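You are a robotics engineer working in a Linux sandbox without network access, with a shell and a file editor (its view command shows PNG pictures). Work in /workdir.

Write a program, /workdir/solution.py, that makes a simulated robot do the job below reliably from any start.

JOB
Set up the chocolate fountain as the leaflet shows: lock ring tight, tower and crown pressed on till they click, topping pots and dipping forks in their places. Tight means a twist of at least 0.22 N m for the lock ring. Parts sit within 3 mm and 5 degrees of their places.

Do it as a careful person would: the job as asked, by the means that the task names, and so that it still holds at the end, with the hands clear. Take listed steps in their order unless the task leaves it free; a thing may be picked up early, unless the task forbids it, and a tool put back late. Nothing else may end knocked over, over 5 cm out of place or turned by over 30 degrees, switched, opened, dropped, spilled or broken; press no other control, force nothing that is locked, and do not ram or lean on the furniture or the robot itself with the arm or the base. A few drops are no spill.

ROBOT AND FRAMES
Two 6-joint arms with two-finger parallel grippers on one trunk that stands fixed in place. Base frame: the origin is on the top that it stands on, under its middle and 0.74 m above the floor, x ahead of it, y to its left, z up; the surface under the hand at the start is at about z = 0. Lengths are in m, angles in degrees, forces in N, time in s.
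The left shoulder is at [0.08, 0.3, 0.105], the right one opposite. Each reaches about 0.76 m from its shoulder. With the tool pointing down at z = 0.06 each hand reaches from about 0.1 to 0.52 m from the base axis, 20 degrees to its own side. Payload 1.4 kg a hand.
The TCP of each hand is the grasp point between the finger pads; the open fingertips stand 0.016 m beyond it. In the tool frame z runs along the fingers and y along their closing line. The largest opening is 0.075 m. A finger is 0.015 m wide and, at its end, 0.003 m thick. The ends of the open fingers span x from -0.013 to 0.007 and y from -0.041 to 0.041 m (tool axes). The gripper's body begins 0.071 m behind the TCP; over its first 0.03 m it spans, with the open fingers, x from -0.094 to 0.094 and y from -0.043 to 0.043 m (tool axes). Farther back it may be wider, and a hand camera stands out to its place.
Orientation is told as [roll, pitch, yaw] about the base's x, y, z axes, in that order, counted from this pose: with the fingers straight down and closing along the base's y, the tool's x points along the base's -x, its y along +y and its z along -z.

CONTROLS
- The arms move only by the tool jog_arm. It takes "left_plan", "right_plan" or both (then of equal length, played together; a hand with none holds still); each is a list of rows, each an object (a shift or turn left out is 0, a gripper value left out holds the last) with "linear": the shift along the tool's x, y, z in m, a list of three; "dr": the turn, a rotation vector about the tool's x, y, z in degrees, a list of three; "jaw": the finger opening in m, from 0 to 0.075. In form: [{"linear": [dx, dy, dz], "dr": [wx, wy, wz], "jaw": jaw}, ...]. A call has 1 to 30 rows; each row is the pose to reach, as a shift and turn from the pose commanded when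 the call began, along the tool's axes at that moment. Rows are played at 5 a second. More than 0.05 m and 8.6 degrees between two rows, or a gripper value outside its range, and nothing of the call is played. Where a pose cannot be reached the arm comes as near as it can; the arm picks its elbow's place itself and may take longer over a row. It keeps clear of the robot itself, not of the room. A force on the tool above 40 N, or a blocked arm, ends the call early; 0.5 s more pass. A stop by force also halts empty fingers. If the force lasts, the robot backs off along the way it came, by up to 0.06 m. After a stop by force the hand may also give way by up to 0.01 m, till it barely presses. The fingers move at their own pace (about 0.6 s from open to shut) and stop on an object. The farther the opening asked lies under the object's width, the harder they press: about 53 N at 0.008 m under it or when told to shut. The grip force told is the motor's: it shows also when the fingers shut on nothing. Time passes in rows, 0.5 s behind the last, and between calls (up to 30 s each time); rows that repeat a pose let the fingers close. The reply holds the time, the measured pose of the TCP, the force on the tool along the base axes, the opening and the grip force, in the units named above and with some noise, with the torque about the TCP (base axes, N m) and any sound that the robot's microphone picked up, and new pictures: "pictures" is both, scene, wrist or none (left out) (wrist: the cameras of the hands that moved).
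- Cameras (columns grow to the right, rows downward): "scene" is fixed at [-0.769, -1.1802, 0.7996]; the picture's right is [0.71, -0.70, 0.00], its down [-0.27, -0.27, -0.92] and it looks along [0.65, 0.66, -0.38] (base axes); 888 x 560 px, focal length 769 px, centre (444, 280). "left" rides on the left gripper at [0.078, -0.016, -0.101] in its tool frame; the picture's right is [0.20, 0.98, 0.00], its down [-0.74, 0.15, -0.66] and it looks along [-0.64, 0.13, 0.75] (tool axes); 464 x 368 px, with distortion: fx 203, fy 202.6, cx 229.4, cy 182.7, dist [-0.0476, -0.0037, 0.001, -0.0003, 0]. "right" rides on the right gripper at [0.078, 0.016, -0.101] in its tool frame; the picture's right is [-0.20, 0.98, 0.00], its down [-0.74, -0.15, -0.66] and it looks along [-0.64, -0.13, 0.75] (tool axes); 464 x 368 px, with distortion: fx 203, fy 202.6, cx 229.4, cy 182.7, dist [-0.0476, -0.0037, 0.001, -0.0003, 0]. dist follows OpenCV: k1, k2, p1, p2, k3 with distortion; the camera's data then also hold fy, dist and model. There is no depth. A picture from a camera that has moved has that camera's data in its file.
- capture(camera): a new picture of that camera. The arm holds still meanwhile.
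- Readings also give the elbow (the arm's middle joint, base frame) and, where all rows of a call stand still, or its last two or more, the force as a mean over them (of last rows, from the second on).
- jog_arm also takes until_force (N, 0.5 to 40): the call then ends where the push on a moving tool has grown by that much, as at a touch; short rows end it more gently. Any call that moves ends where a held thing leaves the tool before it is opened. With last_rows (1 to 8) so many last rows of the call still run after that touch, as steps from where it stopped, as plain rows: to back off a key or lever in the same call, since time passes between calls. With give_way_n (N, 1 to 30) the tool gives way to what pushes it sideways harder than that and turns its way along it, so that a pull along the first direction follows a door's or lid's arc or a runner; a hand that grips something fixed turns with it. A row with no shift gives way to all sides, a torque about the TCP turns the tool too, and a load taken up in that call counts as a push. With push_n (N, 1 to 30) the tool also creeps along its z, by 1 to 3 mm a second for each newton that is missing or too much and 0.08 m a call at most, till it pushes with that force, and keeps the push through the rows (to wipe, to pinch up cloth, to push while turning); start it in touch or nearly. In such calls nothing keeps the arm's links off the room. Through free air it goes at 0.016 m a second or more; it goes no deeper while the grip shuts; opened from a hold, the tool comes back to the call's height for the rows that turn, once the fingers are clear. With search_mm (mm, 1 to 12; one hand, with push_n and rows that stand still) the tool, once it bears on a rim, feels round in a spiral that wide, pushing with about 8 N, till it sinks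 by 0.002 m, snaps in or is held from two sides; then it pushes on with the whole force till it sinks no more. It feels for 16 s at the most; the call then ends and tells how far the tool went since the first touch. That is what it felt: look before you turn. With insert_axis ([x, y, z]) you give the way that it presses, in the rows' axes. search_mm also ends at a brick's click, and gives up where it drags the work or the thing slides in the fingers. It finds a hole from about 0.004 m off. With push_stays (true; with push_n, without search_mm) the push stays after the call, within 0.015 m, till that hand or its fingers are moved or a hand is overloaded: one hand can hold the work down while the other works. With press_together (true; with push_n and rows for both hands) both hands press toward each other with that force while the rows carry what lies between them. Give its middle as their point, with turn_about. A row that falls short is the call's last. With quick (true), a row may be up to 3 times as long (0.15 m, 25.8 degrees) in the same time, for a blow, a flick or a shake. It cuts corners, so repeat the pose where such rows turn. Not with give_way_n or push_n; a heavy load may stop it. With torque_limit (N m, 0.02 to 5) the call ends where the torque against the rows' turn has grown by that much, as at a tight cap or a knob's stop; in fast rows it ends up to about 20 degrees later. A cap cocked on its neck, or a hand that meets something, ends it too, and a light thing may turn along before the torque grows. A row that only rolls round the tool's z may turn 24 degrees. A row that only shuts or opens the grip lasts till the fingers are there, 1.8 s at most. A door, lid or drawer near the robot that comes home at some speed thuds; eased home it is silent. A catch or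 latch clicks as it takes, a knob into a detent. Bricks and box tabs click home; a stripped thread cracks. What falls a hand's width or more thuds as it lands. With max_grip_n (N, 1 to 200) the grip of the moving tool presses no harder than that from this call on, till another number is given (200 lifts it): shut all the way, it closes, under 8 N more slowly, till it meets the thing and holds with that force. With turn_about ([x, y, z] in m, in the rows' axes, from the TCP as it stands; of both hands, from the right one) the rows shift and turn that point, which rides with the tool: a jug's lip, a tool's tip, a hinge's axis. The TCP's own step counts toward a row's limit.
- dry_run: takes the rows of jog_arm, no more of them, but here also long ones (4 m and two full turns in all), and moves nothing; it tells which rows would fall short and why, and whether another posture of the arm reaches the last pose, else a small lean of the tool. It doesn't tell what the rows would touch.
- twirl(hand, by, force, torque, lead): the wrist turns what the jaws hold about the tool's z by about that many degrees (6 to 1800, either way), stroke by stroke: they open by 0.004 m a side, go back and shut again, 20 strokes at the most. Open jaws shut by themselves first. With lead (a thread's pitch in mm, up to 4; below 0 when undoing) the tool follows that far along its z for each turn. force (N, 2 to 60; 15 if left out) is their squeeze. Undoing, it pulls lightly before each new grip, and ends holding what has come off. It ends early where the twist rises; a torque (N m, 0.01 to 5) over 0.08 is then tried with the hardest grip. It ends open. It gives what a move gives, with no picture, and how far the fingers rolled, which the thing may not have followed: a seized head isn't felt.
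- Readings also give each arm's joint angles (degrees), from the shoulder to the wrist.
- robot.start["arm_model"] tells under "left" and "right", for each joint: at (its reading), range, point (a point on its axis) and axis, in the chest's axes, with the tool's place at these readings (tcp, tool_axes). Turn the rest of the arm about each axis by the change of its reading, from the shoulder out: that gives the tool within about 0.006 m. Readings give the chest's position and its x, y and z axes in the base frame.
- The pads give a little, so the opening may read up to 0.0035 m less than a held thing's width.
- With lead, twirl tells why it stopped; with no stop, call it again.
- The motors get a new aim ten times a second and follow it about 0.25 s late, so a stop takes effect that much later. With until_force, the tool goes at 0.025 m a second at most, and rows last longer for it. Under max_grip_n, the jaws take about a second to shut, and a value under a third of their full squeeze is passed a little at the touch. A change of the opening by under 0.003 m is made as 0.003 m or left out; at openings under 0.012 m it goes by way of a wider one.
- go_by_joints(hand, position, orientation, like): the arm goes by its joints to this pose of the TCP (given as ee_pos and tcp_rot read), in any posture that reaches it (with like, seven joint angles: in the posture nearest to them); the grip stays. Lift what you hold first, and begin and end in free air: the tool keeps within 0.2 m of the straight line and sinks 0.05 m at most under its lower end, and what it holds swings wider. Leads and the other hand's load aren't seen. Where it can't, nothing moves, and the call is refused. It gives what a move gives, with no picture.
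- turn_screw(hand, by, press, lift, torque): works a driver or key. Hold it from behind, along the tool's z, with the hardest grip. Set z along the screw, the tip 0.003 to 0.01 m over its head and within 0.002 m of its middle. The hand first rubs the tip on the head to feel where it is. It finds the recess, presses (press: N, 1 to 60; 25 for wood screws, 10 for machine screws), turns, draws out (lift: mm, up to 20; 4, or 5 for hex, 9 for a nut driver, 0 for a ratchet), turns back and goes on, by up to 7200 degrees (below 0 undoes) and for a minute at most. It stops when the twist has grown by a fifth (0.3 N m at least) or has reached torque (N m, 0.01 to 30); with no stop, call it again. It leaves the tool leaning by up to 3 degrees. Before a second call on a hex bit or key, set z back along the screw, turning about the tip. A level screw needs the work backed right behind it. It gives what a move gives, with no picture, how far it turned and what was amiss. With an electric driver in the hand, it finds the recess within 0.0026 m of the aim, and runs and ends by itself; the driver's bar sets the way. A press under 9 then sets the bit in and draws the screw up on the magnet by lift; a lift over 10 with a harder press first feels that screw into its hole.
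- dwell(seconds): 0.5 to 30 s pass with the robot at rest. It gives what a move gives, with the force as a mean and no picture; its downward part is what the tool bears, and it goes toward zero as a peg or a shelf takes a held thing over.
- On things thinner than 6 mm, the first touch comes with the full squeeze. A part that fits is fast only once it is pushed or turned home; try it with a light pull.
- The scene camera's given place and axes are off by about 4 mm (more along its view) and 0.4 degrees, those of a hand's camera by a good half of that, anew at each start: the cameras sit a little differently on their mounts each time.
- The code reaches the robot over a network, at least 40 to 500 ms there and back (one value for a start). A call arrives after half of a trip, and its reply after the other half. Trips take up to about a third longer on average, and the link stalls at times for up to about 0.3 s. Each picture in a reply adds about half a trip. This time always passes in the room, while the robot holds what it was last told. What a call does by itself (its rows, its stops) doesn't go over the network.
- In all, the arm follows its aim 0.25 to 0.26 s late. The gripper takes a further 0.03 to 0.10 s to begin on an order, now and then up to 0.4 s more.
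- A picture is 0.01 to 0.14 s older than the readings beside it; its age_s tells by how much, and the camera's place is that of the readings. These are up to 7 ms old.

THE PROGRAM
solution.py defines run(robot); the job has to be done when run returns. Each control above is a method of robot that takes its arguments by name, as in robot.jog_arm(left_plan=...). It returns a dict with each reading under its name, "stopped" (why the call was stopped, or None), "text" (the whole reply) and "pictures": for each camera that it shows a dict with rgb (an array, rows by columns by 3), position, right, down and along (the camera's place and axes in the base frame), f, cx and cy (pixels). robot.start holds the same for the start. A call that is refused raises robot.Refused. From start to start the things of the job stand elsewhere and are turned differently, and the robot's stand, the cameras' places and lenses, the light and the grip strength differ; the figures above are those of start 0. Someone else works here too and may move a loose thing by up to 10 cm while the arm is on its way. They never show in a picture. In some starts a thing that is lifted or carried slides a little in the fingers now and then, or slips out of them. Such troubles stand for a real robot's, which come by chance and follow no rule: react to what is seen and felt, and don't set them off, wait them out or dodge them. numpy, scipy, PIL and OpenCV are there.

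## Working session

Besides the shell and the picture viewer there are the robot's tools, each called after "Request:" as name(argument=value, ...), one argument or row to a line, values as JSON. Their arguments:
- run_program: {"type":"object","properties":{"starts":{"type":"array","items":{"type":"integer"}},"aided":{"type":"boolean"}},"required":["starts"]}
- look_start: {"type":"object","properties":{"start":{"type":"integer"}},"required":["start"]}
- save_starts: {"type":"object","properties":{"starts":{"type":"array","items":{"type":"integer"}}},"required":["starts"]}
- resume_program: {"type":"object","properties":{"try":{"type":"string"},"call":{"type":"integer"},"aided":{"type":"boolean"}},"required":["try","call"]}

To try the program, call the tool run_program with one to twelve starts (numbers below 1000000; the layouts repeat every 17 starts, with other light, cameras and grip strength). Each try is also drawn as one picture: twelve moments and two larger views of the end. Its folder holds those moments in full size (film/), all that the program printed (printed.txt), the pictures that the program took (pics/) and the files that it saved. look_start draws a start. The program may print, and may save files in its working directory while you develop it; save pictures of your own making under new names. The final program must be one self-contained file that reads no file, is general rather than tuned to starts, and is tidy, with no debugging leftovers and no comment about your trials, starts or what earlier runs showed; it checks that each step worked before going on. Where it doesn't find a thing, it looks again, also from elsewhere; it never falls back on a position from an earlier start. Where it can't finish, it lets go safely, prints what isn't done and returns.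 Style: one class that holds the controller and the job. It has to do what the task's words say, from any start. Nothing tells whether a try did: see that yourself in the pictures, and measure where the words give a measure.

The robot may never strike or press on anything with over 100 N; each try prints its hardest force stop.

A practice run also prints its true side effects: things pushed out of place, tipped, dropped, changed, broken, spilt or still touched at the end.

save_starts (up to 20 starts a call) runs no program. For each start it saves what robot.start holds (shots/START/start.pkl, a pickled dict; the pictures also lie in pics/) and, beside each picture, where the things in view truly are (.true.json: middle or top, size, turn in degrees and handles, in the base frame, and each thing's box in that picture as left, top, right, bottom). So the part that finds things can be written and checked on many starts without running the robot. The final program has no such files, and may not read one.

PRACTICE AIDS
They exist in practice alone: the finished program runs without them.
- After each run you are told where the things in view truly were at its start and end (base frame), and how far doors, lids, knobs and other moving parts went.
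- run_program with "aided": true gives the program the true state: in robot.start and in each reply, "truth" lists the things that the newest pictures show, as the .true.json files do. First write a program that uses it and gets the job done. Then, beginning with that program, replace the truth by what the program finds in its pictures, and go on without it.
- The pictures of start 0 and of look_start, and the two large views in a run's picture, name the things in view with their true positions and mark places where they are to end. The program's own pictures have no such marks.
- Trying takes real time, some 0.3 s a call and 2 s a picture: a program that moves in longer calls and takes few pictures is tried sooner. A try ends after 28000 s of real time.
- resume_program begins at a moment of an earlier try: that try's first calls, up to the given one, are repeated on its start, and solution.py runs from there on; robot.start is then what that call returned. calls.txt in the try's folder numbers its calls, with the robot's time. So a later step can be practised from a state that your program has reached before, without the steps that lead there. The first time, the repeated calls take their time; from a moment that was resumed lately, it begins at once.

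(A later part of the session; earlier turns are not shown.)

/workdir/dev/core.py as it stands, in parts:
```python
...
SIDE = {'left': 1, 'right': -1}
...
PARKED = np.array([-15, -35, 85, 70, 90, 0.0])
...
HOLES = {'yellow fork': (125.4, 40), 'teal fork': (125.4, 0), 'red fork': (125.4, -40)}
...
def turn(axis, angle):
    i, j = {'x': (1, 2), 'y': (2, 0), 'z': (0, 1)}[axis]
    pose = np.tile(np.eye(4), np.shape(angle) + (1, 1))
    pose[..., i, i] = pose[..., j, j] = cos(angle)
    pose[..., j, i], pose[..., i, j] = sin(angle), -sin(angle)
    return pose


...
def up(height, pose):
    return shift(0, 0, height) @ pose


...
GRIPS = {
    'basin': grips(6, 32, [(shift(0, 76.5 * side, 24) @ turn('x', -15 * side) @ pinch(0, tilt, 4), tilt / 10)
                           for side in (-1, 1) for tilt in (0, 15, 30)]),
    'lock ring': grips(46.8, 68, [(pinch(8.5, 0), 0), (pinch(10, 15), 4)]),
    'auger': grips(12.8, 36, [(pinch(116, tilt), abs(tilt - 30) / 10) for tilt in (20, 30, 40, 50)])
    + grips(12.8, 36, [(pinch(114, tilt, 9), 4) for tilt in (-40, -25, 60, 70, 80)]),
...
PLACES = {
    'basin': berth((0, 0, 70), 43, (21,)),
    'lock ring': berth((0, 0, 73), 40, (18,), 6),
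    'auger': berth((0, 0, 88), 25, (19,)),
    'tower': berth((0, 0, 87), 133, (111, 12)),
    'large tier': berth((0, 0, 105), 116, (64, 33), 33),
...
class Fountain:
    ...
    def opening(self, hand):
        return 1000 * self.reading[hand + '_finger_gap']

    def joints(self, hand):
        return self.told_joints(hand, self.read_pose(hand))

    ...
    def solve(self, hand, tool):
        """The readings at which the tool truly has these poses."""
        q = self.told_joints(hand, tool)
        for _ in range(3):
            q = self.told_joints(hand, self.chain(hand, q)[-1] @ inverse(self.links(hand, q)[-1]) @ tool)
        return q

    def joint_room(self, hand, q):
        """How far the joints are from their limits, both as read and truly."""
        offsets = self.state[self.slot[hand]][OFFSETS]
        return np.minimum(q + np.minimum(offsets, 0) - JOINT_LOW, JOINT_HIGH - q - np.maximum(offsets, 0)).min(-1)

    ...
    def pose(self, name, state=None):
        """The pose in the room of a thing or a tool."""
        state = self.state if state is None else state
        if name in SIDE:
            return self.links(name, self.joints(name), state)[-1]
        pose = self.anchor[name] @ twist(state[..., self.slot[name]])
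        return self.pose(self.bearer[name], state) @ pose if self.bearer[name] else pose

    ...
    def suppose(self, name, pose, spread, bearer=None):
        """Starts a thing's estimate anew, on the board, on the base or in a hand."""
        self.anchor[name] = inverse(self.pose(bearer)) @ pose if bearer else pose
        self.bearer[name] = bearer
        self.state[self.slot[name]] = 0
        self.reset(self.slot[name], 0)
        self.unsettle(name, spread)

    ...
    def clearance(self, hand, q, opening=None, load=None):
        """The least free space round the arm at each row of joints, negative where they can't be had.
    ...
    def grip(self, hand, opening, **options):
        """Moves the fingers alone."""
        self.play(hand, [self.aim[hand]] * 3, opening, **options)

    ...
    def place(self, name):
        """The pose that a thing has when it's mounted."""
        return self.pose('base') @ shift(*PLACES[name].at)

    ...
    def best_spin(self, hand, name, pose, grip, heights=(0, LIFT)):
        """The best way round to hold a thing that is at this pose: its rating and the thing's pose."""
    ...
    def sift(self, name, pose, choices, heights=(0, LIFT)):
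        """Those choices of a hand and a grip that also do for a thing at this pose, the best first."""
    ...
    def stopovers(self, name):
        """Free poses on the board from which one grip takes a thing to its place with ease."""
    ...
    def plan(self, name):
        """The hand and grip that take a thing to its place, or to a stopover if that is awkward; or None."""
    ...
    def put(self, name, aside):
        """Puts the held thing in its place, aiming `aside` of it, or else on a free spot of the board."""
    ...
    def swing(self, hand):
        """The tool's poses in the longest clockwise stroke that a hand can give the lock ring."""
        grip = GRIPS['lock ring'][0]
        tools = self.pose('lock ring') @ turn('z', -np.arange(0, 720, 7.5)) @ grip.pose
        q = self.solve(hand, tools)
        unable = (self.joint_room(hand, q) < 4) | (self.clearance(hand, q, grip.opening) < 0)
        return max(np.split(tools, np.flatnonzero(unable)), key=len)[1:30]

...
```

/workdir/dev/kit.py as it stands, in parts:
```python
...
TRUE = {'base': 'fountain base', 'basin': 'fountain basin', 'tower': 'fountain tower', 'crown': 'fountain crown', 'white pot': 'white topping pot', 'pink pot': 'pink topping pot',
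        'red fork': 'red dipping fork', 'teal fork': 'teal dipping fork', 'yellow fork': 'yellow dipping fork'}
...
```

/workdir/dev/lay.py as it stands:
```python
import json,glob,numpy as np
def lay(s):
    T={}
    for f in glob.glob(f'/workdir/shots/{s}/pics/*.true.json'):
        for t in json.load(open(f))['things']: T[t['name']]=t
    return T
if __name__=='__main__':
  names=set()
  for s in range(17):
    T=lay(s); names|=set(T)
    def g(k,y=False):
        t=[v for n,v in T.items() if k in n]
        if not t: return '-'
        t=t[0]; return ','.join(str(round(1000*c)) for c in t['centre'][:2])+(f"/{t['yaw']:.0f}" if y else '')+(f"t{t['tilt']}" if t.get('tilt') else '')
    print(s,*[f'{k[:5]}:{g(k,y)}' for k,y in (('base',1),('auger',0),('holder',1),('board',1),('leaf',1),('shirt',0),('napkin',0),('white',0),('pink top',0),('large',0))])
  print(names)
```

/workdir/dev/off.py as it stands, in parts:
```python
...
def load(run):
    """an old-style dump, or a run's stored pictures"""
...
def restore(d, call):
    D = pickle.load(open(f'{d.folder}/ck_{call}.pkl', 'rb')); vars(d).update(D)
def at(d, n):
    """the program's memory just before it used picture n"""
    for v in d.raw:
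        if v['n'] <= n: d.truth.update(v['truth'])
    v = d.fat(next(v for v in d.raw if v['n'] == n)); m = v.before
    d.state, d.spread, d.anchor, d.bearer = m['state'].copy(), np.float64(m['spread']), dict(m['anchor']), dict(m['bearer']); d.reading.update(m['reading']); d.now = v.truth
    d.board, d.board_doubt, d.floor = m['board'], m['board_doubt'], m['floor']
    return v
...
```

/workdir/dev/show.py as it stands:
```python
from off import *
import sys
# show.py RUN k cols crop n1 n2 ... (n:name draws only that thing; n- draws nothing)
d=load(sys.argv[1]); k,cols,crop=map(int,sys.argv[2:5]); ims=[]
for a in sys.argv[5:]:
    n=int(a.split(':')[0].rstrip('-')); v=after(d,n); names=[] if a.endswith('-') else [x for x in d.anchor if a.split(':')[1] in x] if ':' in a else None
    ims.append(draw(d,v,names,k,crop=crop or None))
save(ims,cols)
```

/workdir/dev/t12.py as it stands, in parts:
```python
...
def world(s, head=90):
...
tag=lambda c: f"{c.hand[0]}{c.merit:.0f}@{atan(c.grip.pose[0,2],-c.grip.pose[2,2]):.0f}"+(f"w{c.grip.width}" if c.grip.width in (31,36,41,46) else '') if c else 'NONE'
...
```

```bash
cd /workdir; W=170 dev/log 031_start19 | awk '/CK auger/{p=1} p' | grep -v "^.\{4,6\} align 0\.[0-9] " | head -130
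```

```text
[223] CK auger t=503 wall 1158 cpu 131 rss 315
[223] fetch tower True ('left', 9, -95, 31)
[232] gap 34.6 31 [0.3 0.1 -1. 0. 0.1 0.2]
[240] align 3.0 -0.2 0.4 [195.7 -13.8 36.2] lean 94.5 true [197 -10 38] 94
[246] sink -2 [0.9 1.2 0.3] [-0.6, 0.8, -0.9] [195.2 -11.8 28.3] lean 94.8 true [196 -8 30] 94
[250] released [0.76, 0.76]
[250] fetch tower False ('left', 18, 75, 36)
[260] gap 34.6 36 [0.5 0.2 0.8 0.2 -0.3 0.1]
[268] align 1.2 -2.2 0.4 [-0.6 1.6 263.8] lean 0.4 true [-2 3 262] 0
[272] sink 100 [0.4 95.5 1.1] [-0.8, 0.6, -1.9] [-0.8 0.6 250.5] lean 1.1 true [-2 1 248] 1
[275] align 1.4 -1.9 0.5 [-2. 0.5 165.1] lean 0.5 true [-3 2 166] 1
[280] sink 1 [1.6 3.5 0.1] [-0.1, 0.5, -0.5] [0.2 0.7 158.5] lean 0.1 true [-1 2 160] 0
[284] released [0.83, 0.83]
[293] gap 29.4 31 [-0.3 0.1 -1.2 -0.1 0.1 -0.2]
[296] !! jog_arm None {'heard': 'snap'}
[296] pressed 24 snap [-1.8, 4.2, 21.6] [6.1 -1.7 7. 0.5 1.2 -0.3]
[301] released [0.74, 0.74]
[301] INSTALL tower True [0. 0. 155.] lean 0.0 true [0 0 155] 0
[301] CK tower t=643 wall 1495 cpu 167 rss 315
[301] fetch large tier False ('left', 17, 50, 47.2)
[311] gap 47.4 47.2 [-2.8 -1.1 0.2 -0. -0.9 0.1]
[321] sink 53 [2.8 48.6 0.8] [0.0, 0.2, 0.4] [-0.1 2.7 176.1] lean 0.8 true [0 2 177] 1
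[328] released [0.84, 0.18]
[328] INSTALL large tier True [0. 0. 127.5] lean 0.0 true [0 0 128] 0
[328] CK large tier t=685 wall 1579 cpu 175 rss 315
[328] fetch medium tier True ('right', 13, 40, 42.2)
[337] gap 42.2 42.2 [-0.5 -0.3 0.3 -0.1 -0.1 0.2]
[347] sink -2 [1.9 0.5 0.6] [1.3, -0.3, 2.4] [176.9 -10.5 22. ] lean 0.6 true [177 -10 22] 1
[351] released [0.66, 0.65]
[351] fetch medium tier False ('right', 22, 30, 42.2)
[361] gap 41.9 42.2 [-0.9 -0.7 -0. 0.1 -0.3 0.1]
[369] align 1.1 0.8 0.2 [-0.5 1.9 218.3] lean 0.2 true [1 5 217] 0
[373] align 1.2 -0.5 0.4 [-1.5 0.2 217. ] lean 0.4 true [0 3 216] 0
[377] sink 48 [2.4 55.7 0.3] [-0.1, 0.1, 3.5] [-1.4 3.6 214.2] lean 0.3 true [0 6 214] 0
[379] sink 48 [2.4 55.6 0.6] [0.2, -0.4, 4.4] [-0.7 5. 214.1] lean 0.6 true [0 7 214] 1
[381] sink 48 [0.8 46.1 1. ] [0.3, 0.1, 0.2] [-2.9 0.2 204.6] lean 1.0 true [-2 2 204] 1
[389] released [0.63, 0.28]
[389] INSTALL medium tier True [0. 0. 158.5] lean 0.0 true [0 1 159] 0
[389] CK medium tier t=800 wall 1841 cpu 210 rss 315
[389] fetch small tier False ('right', 24, 30, 37.4)
[398] gap 36.8 37.4 [-0.4 -0.4 0.6 -0. -0.3 -0.1]
[410] released [0.63, 0.34]
[410] INSTALL small tier True [-0. 0. 189.5] lean 0.0 true [0 0 190] 0
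[410] CK small tier t=836 wall 1917 cpu 218 rss 315
[410] fetch crown True ('left', 22, 25, 49)
[421] gap 47.7 49 [-1.7 -0.2 -1.3 0.2 -0. 0.1]
[430] sink -2 [1.4 -0.1 0.5] [-0.6, 0.0, 2.9] [156.2 -9.1 18.4] lean 0.5 true [156 -10 19] 0
[434] released [0.76, 0.77]
[434] fetch crown False ('left', 21, 35, 49)
[444] gap 48.3 49 [0.2 -0.3 0.2 0.1 0.1 0.2]
[453] sink 1 [1. 0.9 0.2] [0.5, -0.4, 3.5] [-0.7 0.4 218.7] lean 0.2 true [0 0 219] 0
[454] !! jog_arm None {'heard': 'snap'}
[454] pressed 8 snap [-1.2, 3.3, 7.1] [1.8 -0.4 1.2 0. 0.4 -0.1]
[459] released [0.68, 0.75]
[459] INSTALL crown True [-0. 0.1 217.8] lean 0.0 true [0 0 218] 0
[459] CK crown t=926 wall 2124 cpu 245 rss 315
[459] fetch white pot False ('left', 20, 30, 47)
[469] gap 46.1 47 [1.3 -0.2 0. -0.2 0.1 -0. ]
[478] sink 0 [2.6 -0.6 0.7] [-1.5, -0.1, 2.0] [14.2 125.9 33.4] lean 0.8 true [14 128 35] 3
[482] released [0.72, 0.73]
[482] INSTALL white pot True [13.9 128.3 34. ] lean 0.0 true [15 127 34] 0
[482] CK white pot t=966 wall 2202 cpu 251 rss 315
[482] fetch pink pot False ('left', 20, -15, 47)
[491] gap 46.1 47 [-0.6 -0.3 1.4 0. -0.1 0.1]
[502] sink 0 [1.5 1. 0.5] [0.7, -0.6, 0.1] [-53.4 115.8 35. ] lean 0.5 true [-54 116 36] 1
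[506] released [0.64, 0.61]
[506] INSTALL pink pot True [-54.2 117.1 34. ] lean 0.0 true [-54 115 34] 0
[506] CK pink pot t=1016 wall 2305 cpu 262 rss 315
[506] fetch yellow fork False ('right', 23, 15, 12)
[518] gap 11.2 12 [0. -0.1 0.1 0.1 -0. 0. ]
[528] sink 26 [1. 24.4 0.3] [-0.6, -1.0, -0.7] [59.1 -117.4 97.3] lean 0.3 true [59 -117 97] 0
[530] sink 0 [0.8 1. 0.2] [-0.6, -1.3, 2.5] [59.8 -116.3 74. ] lean 0.2 true [60 -116 74] 0
[534] released [0.65, 0.66]
[534] INSTALL yellow fork True [59.9 -117.2 72.9] lean 0.0 true [57 -117 74] 4
[534] CK yellow fork t=1070 wall 2409 cpu 274 rss 315
[534] fetch teal fork False ('right', 22, 15, 12)
[543] gap 10.9 12 [-1.2 -0.2 -1.3 -0. -0.5 -0.2]
[552] sink 26 [1.8 31.5 1. ] [0.9, -0.9, 4.9] [21.2 -123. 104.4] lean 1.0 true [17 -123 106] 6
[554] sink 26 [2.1 31.1 0.7] [0.3, -0.1, 3.8] [22.5 -121.8 104.1] lean 0.7 true [18 -122 106] 6
[556] sink 26 [0.6 30.8 0.2] [0.0, 0.6, 6.5] [19.2 -123.6 103.8] lean 0.2 true [15 -124 106] 7
[558] sink 26 [1.5 30.8 0.9] [0.7, 1.7, 6.6] [20.7 -121.6 103.7] lean 0.9 true [16 -122 106] 7
[560] sink 26 [1.1 31.1 0.8] [0.0, -0.2, 4.8] [21.3 -125.4 104.1] lean 0.8 true [17 -126 106] 7
[562] sink 26 [1.6 30.5 1.2] [-0.5, 0.1, 5.0] [24.2 -123.1 103.5] lean 1.2 true [19 -124 106] 7
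[564] sink 26 [2. 30.6 0.6] [-1.3, -1.9, 3.1] [18.9 -124.4 103.5] lean 0.6 true [15 -125 106] 8
[566] sink 26 [1.3 30.5 0.3] [0.5, -0.2, 5.7] [22.1 -120.1 103.5] lean 0.3 true [17 -120 106] 8
[568] sink 26 [1.9 30.5 0.1] [1.2, 2.1, 7.2] [18.6 -124.6 103.4] lean 0.1 true [14 -125 106] 8
[570] sink 26 [2.5 30.5 0.6] [0.6, 0.5, 4.9] [20.5 -121.3 103.4] lean 0.6 true [16 -122 106] 8
[572] sink 26 [1.8 30.7 0.9] [1.2, 0.7, 5.0] [22.5 -124.4 103.6] lean 0.9 true [17 -125 106] 8
[579] align 4.0 -0.4 1.4 [21.1 -120.6 109.5] lean 1.4 true [16 -121 113] 8
[583] align 2.4 -1.5 0.4 [17.2 -122.9 108.5] lean 0.4 true [12 -123 111] 9
[589] sink 26 [0.7 29.9 1. ] [0.8, 0.0, 4.9] [19. -122.9 102.9] lean 1.0 true [14 -123 106] 9
[591] sink 0 [17.4 27.2 4.5] [1.3, -1.3, 17.9] [32.5 -119.8 100. ] lean 4.5 true [20 -122 105] 16
[598] align 4.8 -0.1 1.9 [17.7 -126.4 109.8] lean 1.9 true [8 -128 115] 20
[602] align 2.2 -0.9 1.5 [20.3 -126.5 109. ] lean 1.5 true [11 -128 113] 18
[606] align 1.6 0.2 0.4 [19.2 -125. 110.2] lean 0.4 true [12 -127 114] 16
[608] sink 26 [1.2 27.8 1.1] [-0.4, 0.2, 2.3] [21.5 -126.5 100.7] lean 1.1 true [14 -128 105] 16
[610] r teal fork: NO 0.21 n49 s5 [41.2 -115.7 92.6] lean 6.3 true [24 -123 101] 27
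[610] sink 0 [8.1 25.3 4.6] [2.6, -0.9, 11.7] [32.1 -121.3 98. ] lean 4.6 true [24 -123 101] 27
[616] align 2.1 0.5 0.6 [20.1 -122.1 110.4] lean 0.6 true [12 -124 113] 24
[618] align 1.6 0.0 0.9 [20.9 -122.2 110. ] lean 1.0 true [13 -124 113] 23
[621] align 1.4 -0.6 0.7 [21.6 -123.3 109.3] lean 0.7 true [14 -125 112] 22
[623] sink 26 [1. 27.3 0.7] [1.5, 1.2, 4.7] [22. -122.8 100.2] lean 0.7 true [14 -125 103] 22
[625] sink 0 [27.4 17.5 5.3] [1.1, -1.1, 6.8] [42.4 -113.5 90.2] lean 5.3 true [23 -120 98] 34
[632] align 1.4 0.6 0.4 [19.2 -123. 110.6] lean 0.4 true [2 -134 121] 41
[637] sink 26 [1.8 24.8 0.2] [-0.7, -1.1, 0.3] [18.4 -125.6 97.8] lean 0.2 true [1 -136 109] 42
[639] sink 0 [3.8 -3.5 1.1] [1.2, 0.3, 0.1] [17.3 -126.4 69.5] lean 1.1 true [1 -137 81] 43
[643] released [0.24, 0.24]
[643] FORGET teal fork
[655] SEARCH teal fork 57/9 3s 
[655] fetch teal fork False ('right', 2, 80, 12)
[661] !! jog_arm None {'right hand out of reach, approached as far as the arm can': "row 2 (row 2: the arm would meet the robot's body; short by 0.004 m and 0.0 degrees)"
[662] fetch teal fork False None
[662] FORGET teal fork
[676] SEARCH teal fork 75/29 3s 
[676] fetch teal fork False None
[676] FORGET teal fork
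[689] SEARCH teal fork 64/30 3s 
[689] fetch teal fork False None
[689] FORGET teal fork
[702] SEARCH teal fork 71/27 4s 
[702] fetch teal fork False None
[702] FORGET teal fork
[715] SEARCH teal fork 68/28 2s 
[715] INSTALL teal fork False [-24.2 -249.4 13.1] lean 90.5 true [-25 -249 11] 96
[715] CK teal fork t=1470 wall 3155 cpu 387 rss 315
[716] CK end t=1477 wall 3161 cpu 387 rss 315
```

```bash
cd /workdir/dev; cat > t24.py <<'EOF'
from off import *
import sys
d=load(sys.argv[1]); name=sys.argv[2]; a,b=map(int,sys.argv[3:5])
for v in d.raw:
    if a<=v['n']<=b and TRUE.get(name,name) in v['truth']:
        t=v['truth'][TRUE.get(name,name)]; print(v['n'],v['hand'][0],t['centre'],t['tilt'],t['yaw'],end=' | ')
EOF
python3 t24.py 031_start19 "teal fork" 534 556; python3 show.py 031_start19 3 3 520 538- 541- 545- 548- 550- 530-
```

```text
534 r [0.48, -0.294, 0.066] 0 -90.0 | 536 r [0.48, -0.294, 0.066] 0 -90.0 | 540 r [0.48, -0.294, 0.066] 0 -90.0 | 545 r [0.481, -0.293, 0.112] 0 -89.0 | 547 r [0.214, -0.101, 0.123] 8 -70.0 | 550 r [0.215, -0.099, 0.111] 7 -71.0 | 552 r [0.215, -0.098, 0.106] 6 -70.0 | 554 r [0.216, -0.097, 0.106] 6 -70.0 | 556 r [0.213, -0.099, 0.106] 7 -71.0 | Traceback (most recent call last):
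  File "/workdir/dev/show.py", line 6, in <module>
    n=int(a.split(':')[0].rstrip('-')); v=after(d,n); names=[] if a.endswith('-') else [x for x in d.anchor if a.split(':')[1] in x] if ':' in a else None
                                          ~~~~~^^^^^
  File "/workdir/dev/off.py", line 49, in after
    v = at(d, n); q = d.quiet; d.quiet = True
  File "/workdir/dev/off.py", line 43, in at
    v = d.fat(next(v for v in d.raw if v['n'] == n)); m = v.before
              ~~~~^^^^^^^^^^^^^^^^^^^^^^^^^^^^^^^^^
StopIteration
```

```bash
cd /workdir; sed -n 535,552p runs/031_start19/calls.txt | cut -c1-150; W=170 dev/log 031_start19 | grep "^.5[2-5]"
```

```text
535 1077.0 s jog_arm
536 1077.3 s capture
537 1079.1 s jog_arm
538 1080.1 s jog_arm
539 1081.1 s jog_arm
540 1081.5 s capture
541 1083.9 s jog_arm
542 1085.0 s jog_arm
543 1086.6 s jog_arm
544 1088.6 s jog_arm
545 1088.9 s capture
546 1093.7 s jog_arm
547 1094.0 s capture
548 1097.2 s jog_arm
549 1098.2 s jog_arm
550 1098.6 s capture
551 1103.3 s jog_arm
552 1103.6 s capture
[526] align 0.5 0.1 0.3 [60.4 -116.8 110.1] lean 0.3 true [60 -116 109] 0
[528] sink 26 [1. 24.4 0.3] [-0.6, -1.0, -0.7] [59.1 -117.4 97.3] lean 0.3 true [59 -117 97] 0
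[530] sink 0 [0.8 1. 0.2] [-0.6, -1.3, 2.5] [59.8 -116.3 74. ] lean 0.2 true [60 -116 74] 0
[534] released [0.65, 0.66]
[534] INSTALL yellow fork True [59.9 -117.2 72.9] lean 0.0 true [57 -117 74] 4
[534] CK yellow fork t=1070 wall 2409 cpu 274 rss 315
[534] fetch teal fork False ('right', 22, 15, 12)
[543] gap 10.9 12 [-1.2 -0.2 -1.3 -0. -0.5 -0.2]
[550] align 0.5 -0.3 0.3 [20.6 -124.2 109.7] lean 0.3 true [17 -124 111] 7
[552] sink 26 [1.8 31.5 1. ] [0.9, -0.9, 4.9] [21.2 -123. 104.4] lean 1.0 true [17 -123 106] 6
[554] sink 26 [2.1 31.1 0.7] [0.3, -0.1, 3.8] [22.5 -121.8 104.1] lean 0.7 true [18 -122 106] 6
[556] sink 26 [0.6 30.8 0.2] [0.0, 0.6, 6.5] [19.2 -123.6 103.8] lean 0.2 true [15 -124 106] 7
[558] sink 26 [1.5 30.8 0.9] [0.7, 1.7, 6.6] [20.7 -121.6 103.7] lean 0.9 true [16 -122 106] 7
```

```bash
cd /workdir/dev; python3 show.py 031_start19 3 3 560 536:teal 545:teal 547:teal 550:teal 526:yellow 530:yellow
```

```text
(no output)
```

View /workdir/v/a.png

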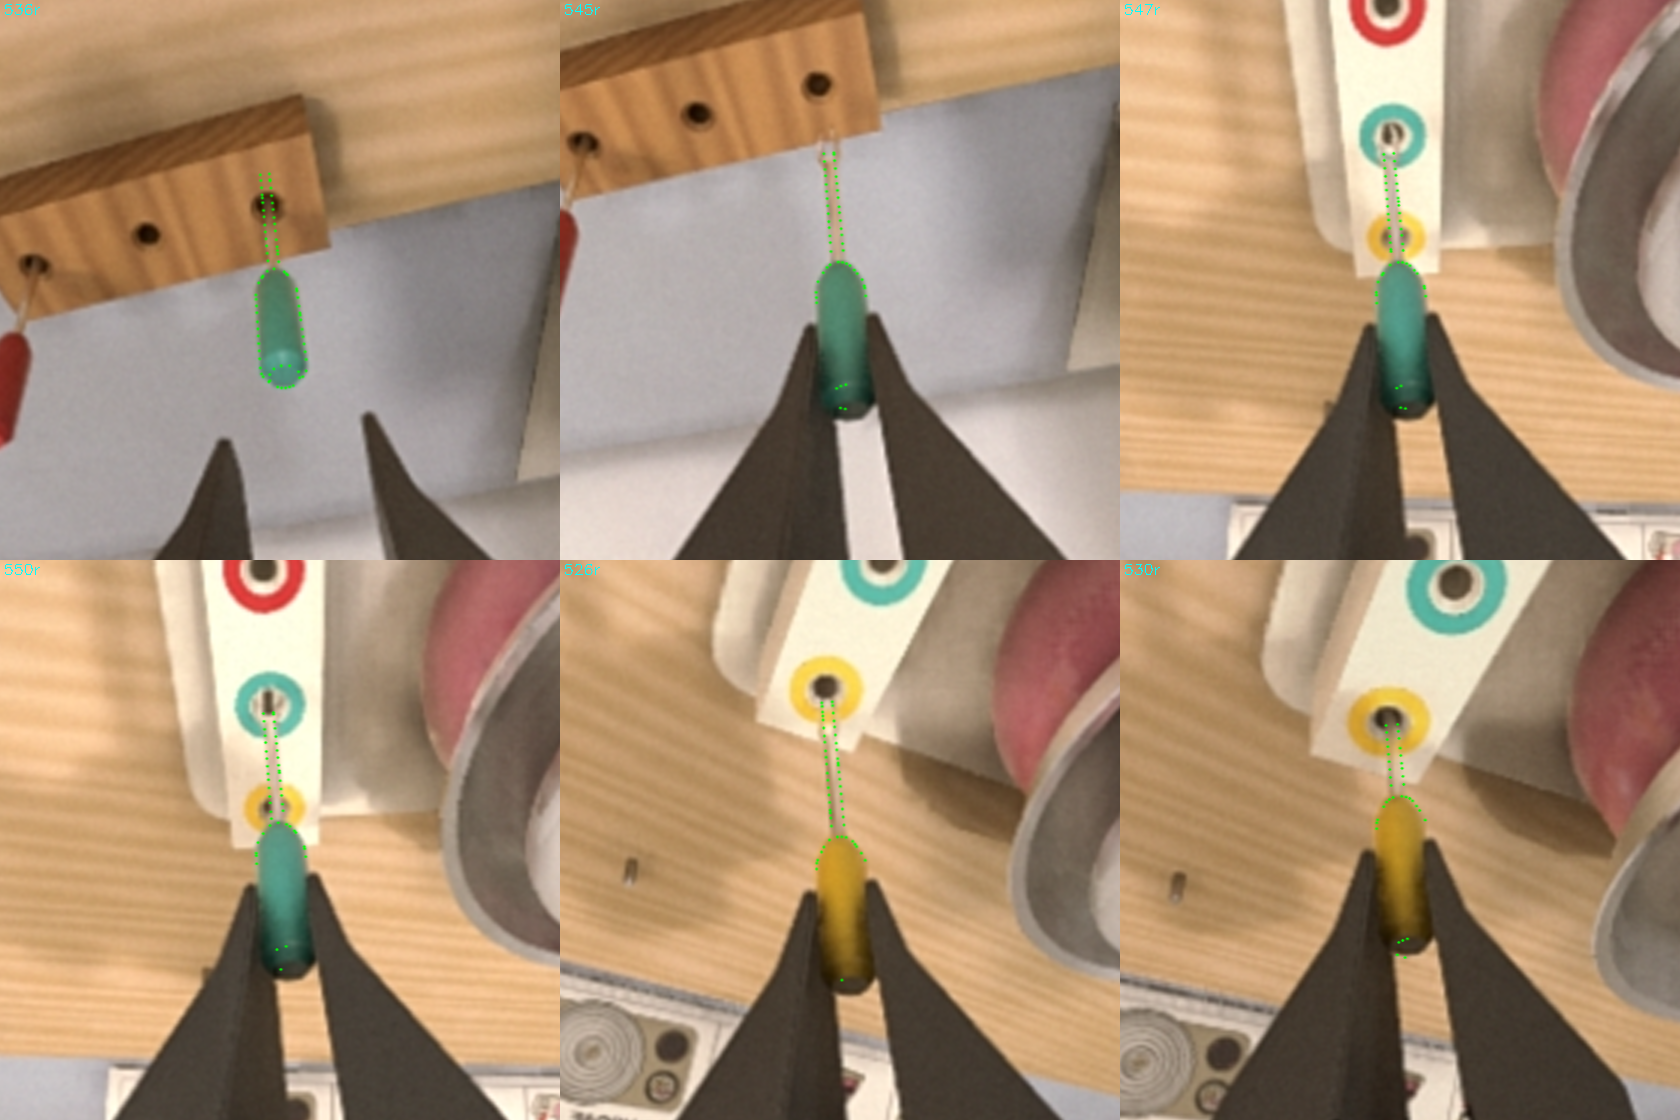

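```bash
cd /workdir/dev; cat > t25.py <<'EOF'
from off import *
d=load('031_start43')
for n in (257,261,265,272,276,280,430,436):
    v=at(d,n); print(n,v.q,'room',d.joint_room('left',v.q).round(1),'clear',d.clearance('left',v.q[None],56).round(1),d.reading['left_force'],d.reading['left_joint angles'])
for r,c in (('031_start17',142),('031_start49',132)):
    d=load(r); restore(d,c); n='lock ring'; g=GRIPS[n][0]
    for h in SIDE:
        tools=d.pose(n)@turn('z',np.arange(0,360,15.))@g.pose; A=dict(d.anchor)
        for z in (0,45):
            q=d.solve(h,up(z,tools)); print(r,h,z,'room',d.joint_room(h,q).max().round(),'clear',np.sort(d.clearance(h,q,68).round())[-3:],len(d.swing(h)),d.joints(h))
EOF
python3 t25.py; grep -c "joints allow" /workdir/runs/031_start43/printed.txt
```

```text
257 [ 33.5   1.8  96.5  64.   15.1 104.4] room 11.9 clear [33.] [-0.3, 1.3, -0.8] [33.5, 1.8, 0.0, 96.5, 64.0, 15.1, 104.4]
261 [ 33.6   0.9  97.8  61.6  15.  107. ] room 9.4 clear [33.] [3.2, 1.0, -0.4] [33.7, 1.0, 0.0, 97.8, 61.7, 15.0, 106.9]
265 [ 33.5   0.5  98.6  60.   15.2 108.4] room 7.9 clear [33.] [0.3, -0.5, 0.8] [33.5, 0.4, 0.0, 98.7, 59.8, 15.1, 108.6]
272 [ 33.4   3.1  94.8  68.6  15.1 100.7] room 13.1 clear [33.] [-2.8, -0.2, -2.4] [33.4, 3.1, 0.0, 94.8, 68.6, 15.1, 100.6]
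276 [ 33.4   2.5  96.1  65.8  14.7 102.8] room 12.7 clear [33.] [0.6, 0.1, -1.1] [33.4, 2.5, 0.0, 96.0, 65.8, 14.7, 102.7]
280 [ 33.4   1.5  97.1  63.6  14.8 105. ] room 11.3 clear [33.] [0.8, 0.0, -0.2] [33.4, 1.5, 0.0, 97.1, 63.6, 14.8, 105.1]
430 [ 33.1   3.   95.   67.8  14.8 101.7] room 12.8 clear [33.] [-0.8, -0.4, -1.0] [33.1, 3.0, 0.0, 95.0, 67.8, 14.8, 101.7]
436 [ 33.2   3.9 117.6  41.5  15.  105. ] room 11.4 clear [33.] [-5.0, -0.1, -1.8] [33.2, 3.9, 0.0, 117.6, 41.6, 15.1, 104.9]
031_start17 left 0 room 13.0 clear [33. 33. 33.] 29 [57.   8.9 91.9 67.9 90.6  2.6]
031_start17 left 45 room 3.0 clear [15. 17. 21.] 29 [57.   8.9 91.9 67.9 90.6  2.6]
031_start17 right 0 room 11.0 clear [-317. -311. -307.] 0 [-15.4 -34.8  84.6  70.3  89.7  -0.2]
031_start17 right 45 room 1.0 clear [-298. -297. -294.] 0 [-15.4 -34.8  84.6  70.3  89.7  -0.2]
031_start49 left 0 room 6.0 clear [33. 33. 33.] 3 [59.3 32.  58.4 69.4 87.3  2.4]
031_start49 left 45 room -5.0 clear [-86. -69. -61.] 3 [59.3 32.  58.4 69.4 87.3  2.4]
031_start49 right 0 room 16.0 clear [-323. -315. -314.] 0 [-14.6 -35.1  85.   70.3  90.4   0.3]
031_start49 right 45 room 6.0 clear [-314. -313. -298.] 0 [-14.6 -35.1  85.   70.3  90.4   0.3]
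0
```

```bash
cd /workdir/dev; cat > t27.py <<'EOF'
from t12 import *
for s in map(int,sys.argv[1:]):
    d=world(s)
    for n in PLACES:
        if n in HOLES:
            c=d.plan(n); det=d.detour
            if det:
                spot=next(p for p in d.stopovers(n) if d.sift(n,p,[c])); d.suppose(n,spot,np.zeros(6)); c=d.plan(n)
            w=PLACES[n]; h=c.hand; r,sp=d.best_spin(h,n,d.place(n),c.grip,(w.end,w.clear)); q=d.solve(h,up(w.clear+3,sp@c.grip.pose)); put(d,h,q); d.reading[h+'_finger_gap']=.011
            print(s,n,det,tag(c),q,d.clearance(OTHER[h],PARKED[None]),d.clearance(h,q[None]),d.pose(h)[:3,1],d.place(n)[:3,3])
            d.suppose(n,up(w.clear+3,sp),np.zeros(6),h); d.witness=None; d.say=print; d.post(n,d.place(n))
            for h in SIDE: put(d,h,PARKED)
        d.suppose(n,d.place(n),np.zeros(6),'base')
EOF
python3 t27.py 3 13 16
```

```text
3 yellow fork False r22@30 [74.3 39.1 44.1 65.5 90.7  1.1] [33.] [33.] [-1.   0.3 -0. ] [199.4 191.7  20.4]
post None 0 []
3 teal fork False r15@45 [ 78.6  42.2  42.6  67.8 128.4  51.5] [33.] [29.4] [-0.3  1.  -0. ] [239.4 190.3  20.4]
post None 0 []
3 red fork False r16@60 [ 52.5  47.9  38.9  68.5  32.6 -62.6] [33.] [32.] [-0.8 -0.6  0. ] [279.4 188.9  20.4]
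post left 41 [1.]
13 yellow fork False r22@30 [71.5 31.7 56.3 60.8 92.8  4.8] [33.] [33.] [-0.9  0.4 -0. ] [219.5 162.4  20.4]
post None 0 []
13 teal fork False r18@30 [ 70.2  41.7  38.6  76.  110.6  40.1] [33.] [33.] [-0.4  0.9 -0. ] [258.3 152.7  20.4]
post left 1 [-0.3]
13 red fork False r18@30 [ 65.3  43.4  35.8  75.5 108.6  35.3] [33.] [33.] [-0.4  0.9 -0. ] [297.1 143.   20.4]
post left 33 [-0.2]
16 yellow fork False r22@30 [80.4 20.1 73.5 55.2 90.2  0.4] [33.] [33.] [-1.   0.2 -0. ] [134.5 140.2  20.4]
post None 0 []
16 teal fork False r21@30 [ 78.5  27.1  63.1  60.7 101.6  20.6] [33.] [33.] [-0.8  0.6 -0. ] [172.1 153.8  20.4]
post None 0 []
16 red fork False r21@30 [74.1 33.4 53.3 63.4 99.5 16.7] [33.] [33.] [-0.8  0.6 -0. ] [209.7 167.5  20.4]
post None 0 []
```

```bash
cd /workdir; ls; wc -l src/*; cat dev/mk.sh; cat dev/ed.py; ls runs | tail -20
```

```text
dev
pics
runs
shots
solution.py
src
start0
v
   46 src/a_head.py
   49 src/b_shapes.py
  143 src/c_math.py
  220 src/d_init.py
  259 src/e_vision.py
  235 src/f_motion.py
  221 src/g_find.py
   83 src/h_plan.py
  289 src/i_handle.py
   60 src/j_job.py
    4 src/z_run.py
 1609 total
#!/bin/bash
# mk.sh [test.py]: builds solution.py (with the dev kit and a test if given)
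cd /workdir; cat src/[a-y]_*.py > dev/core.py
if [ -n "$1" ]; then cat dev/core.py dev/devkit.py $1 > solution.py; else cat dev/core.py src/z_run.py > solution.py; fi
cat dev/core.py dev/devkit.py > dev/kit.py
def full(path): return '/workdir/' + (path if '/' in path else 'src/' + path)
def sub(path, a, b):
    path = full(path); s = open(path).read(); assert a in s, (path, a); open(path, 'w').write(s.replace(a, b, 1))
def between(path, a, b, new):
    """replaces from a up to (not including) b; b None = to the end"""
    path = full(path); s = open(path).read(); i = s.index(a); j = len(s) if b is None else s.index(b, i + 1); open(path, 'w').write(s[:i] + new + s[j:])
017_start0
018_start0
019_start0
020_start0
021_start0
022_start0
023_start0
024_start0
025_start0
026_start0
027_start0
028_start0
029_start0
030_start0
031_start17
031_start19
031_start21
031_start35
031_start43
031_start49
```

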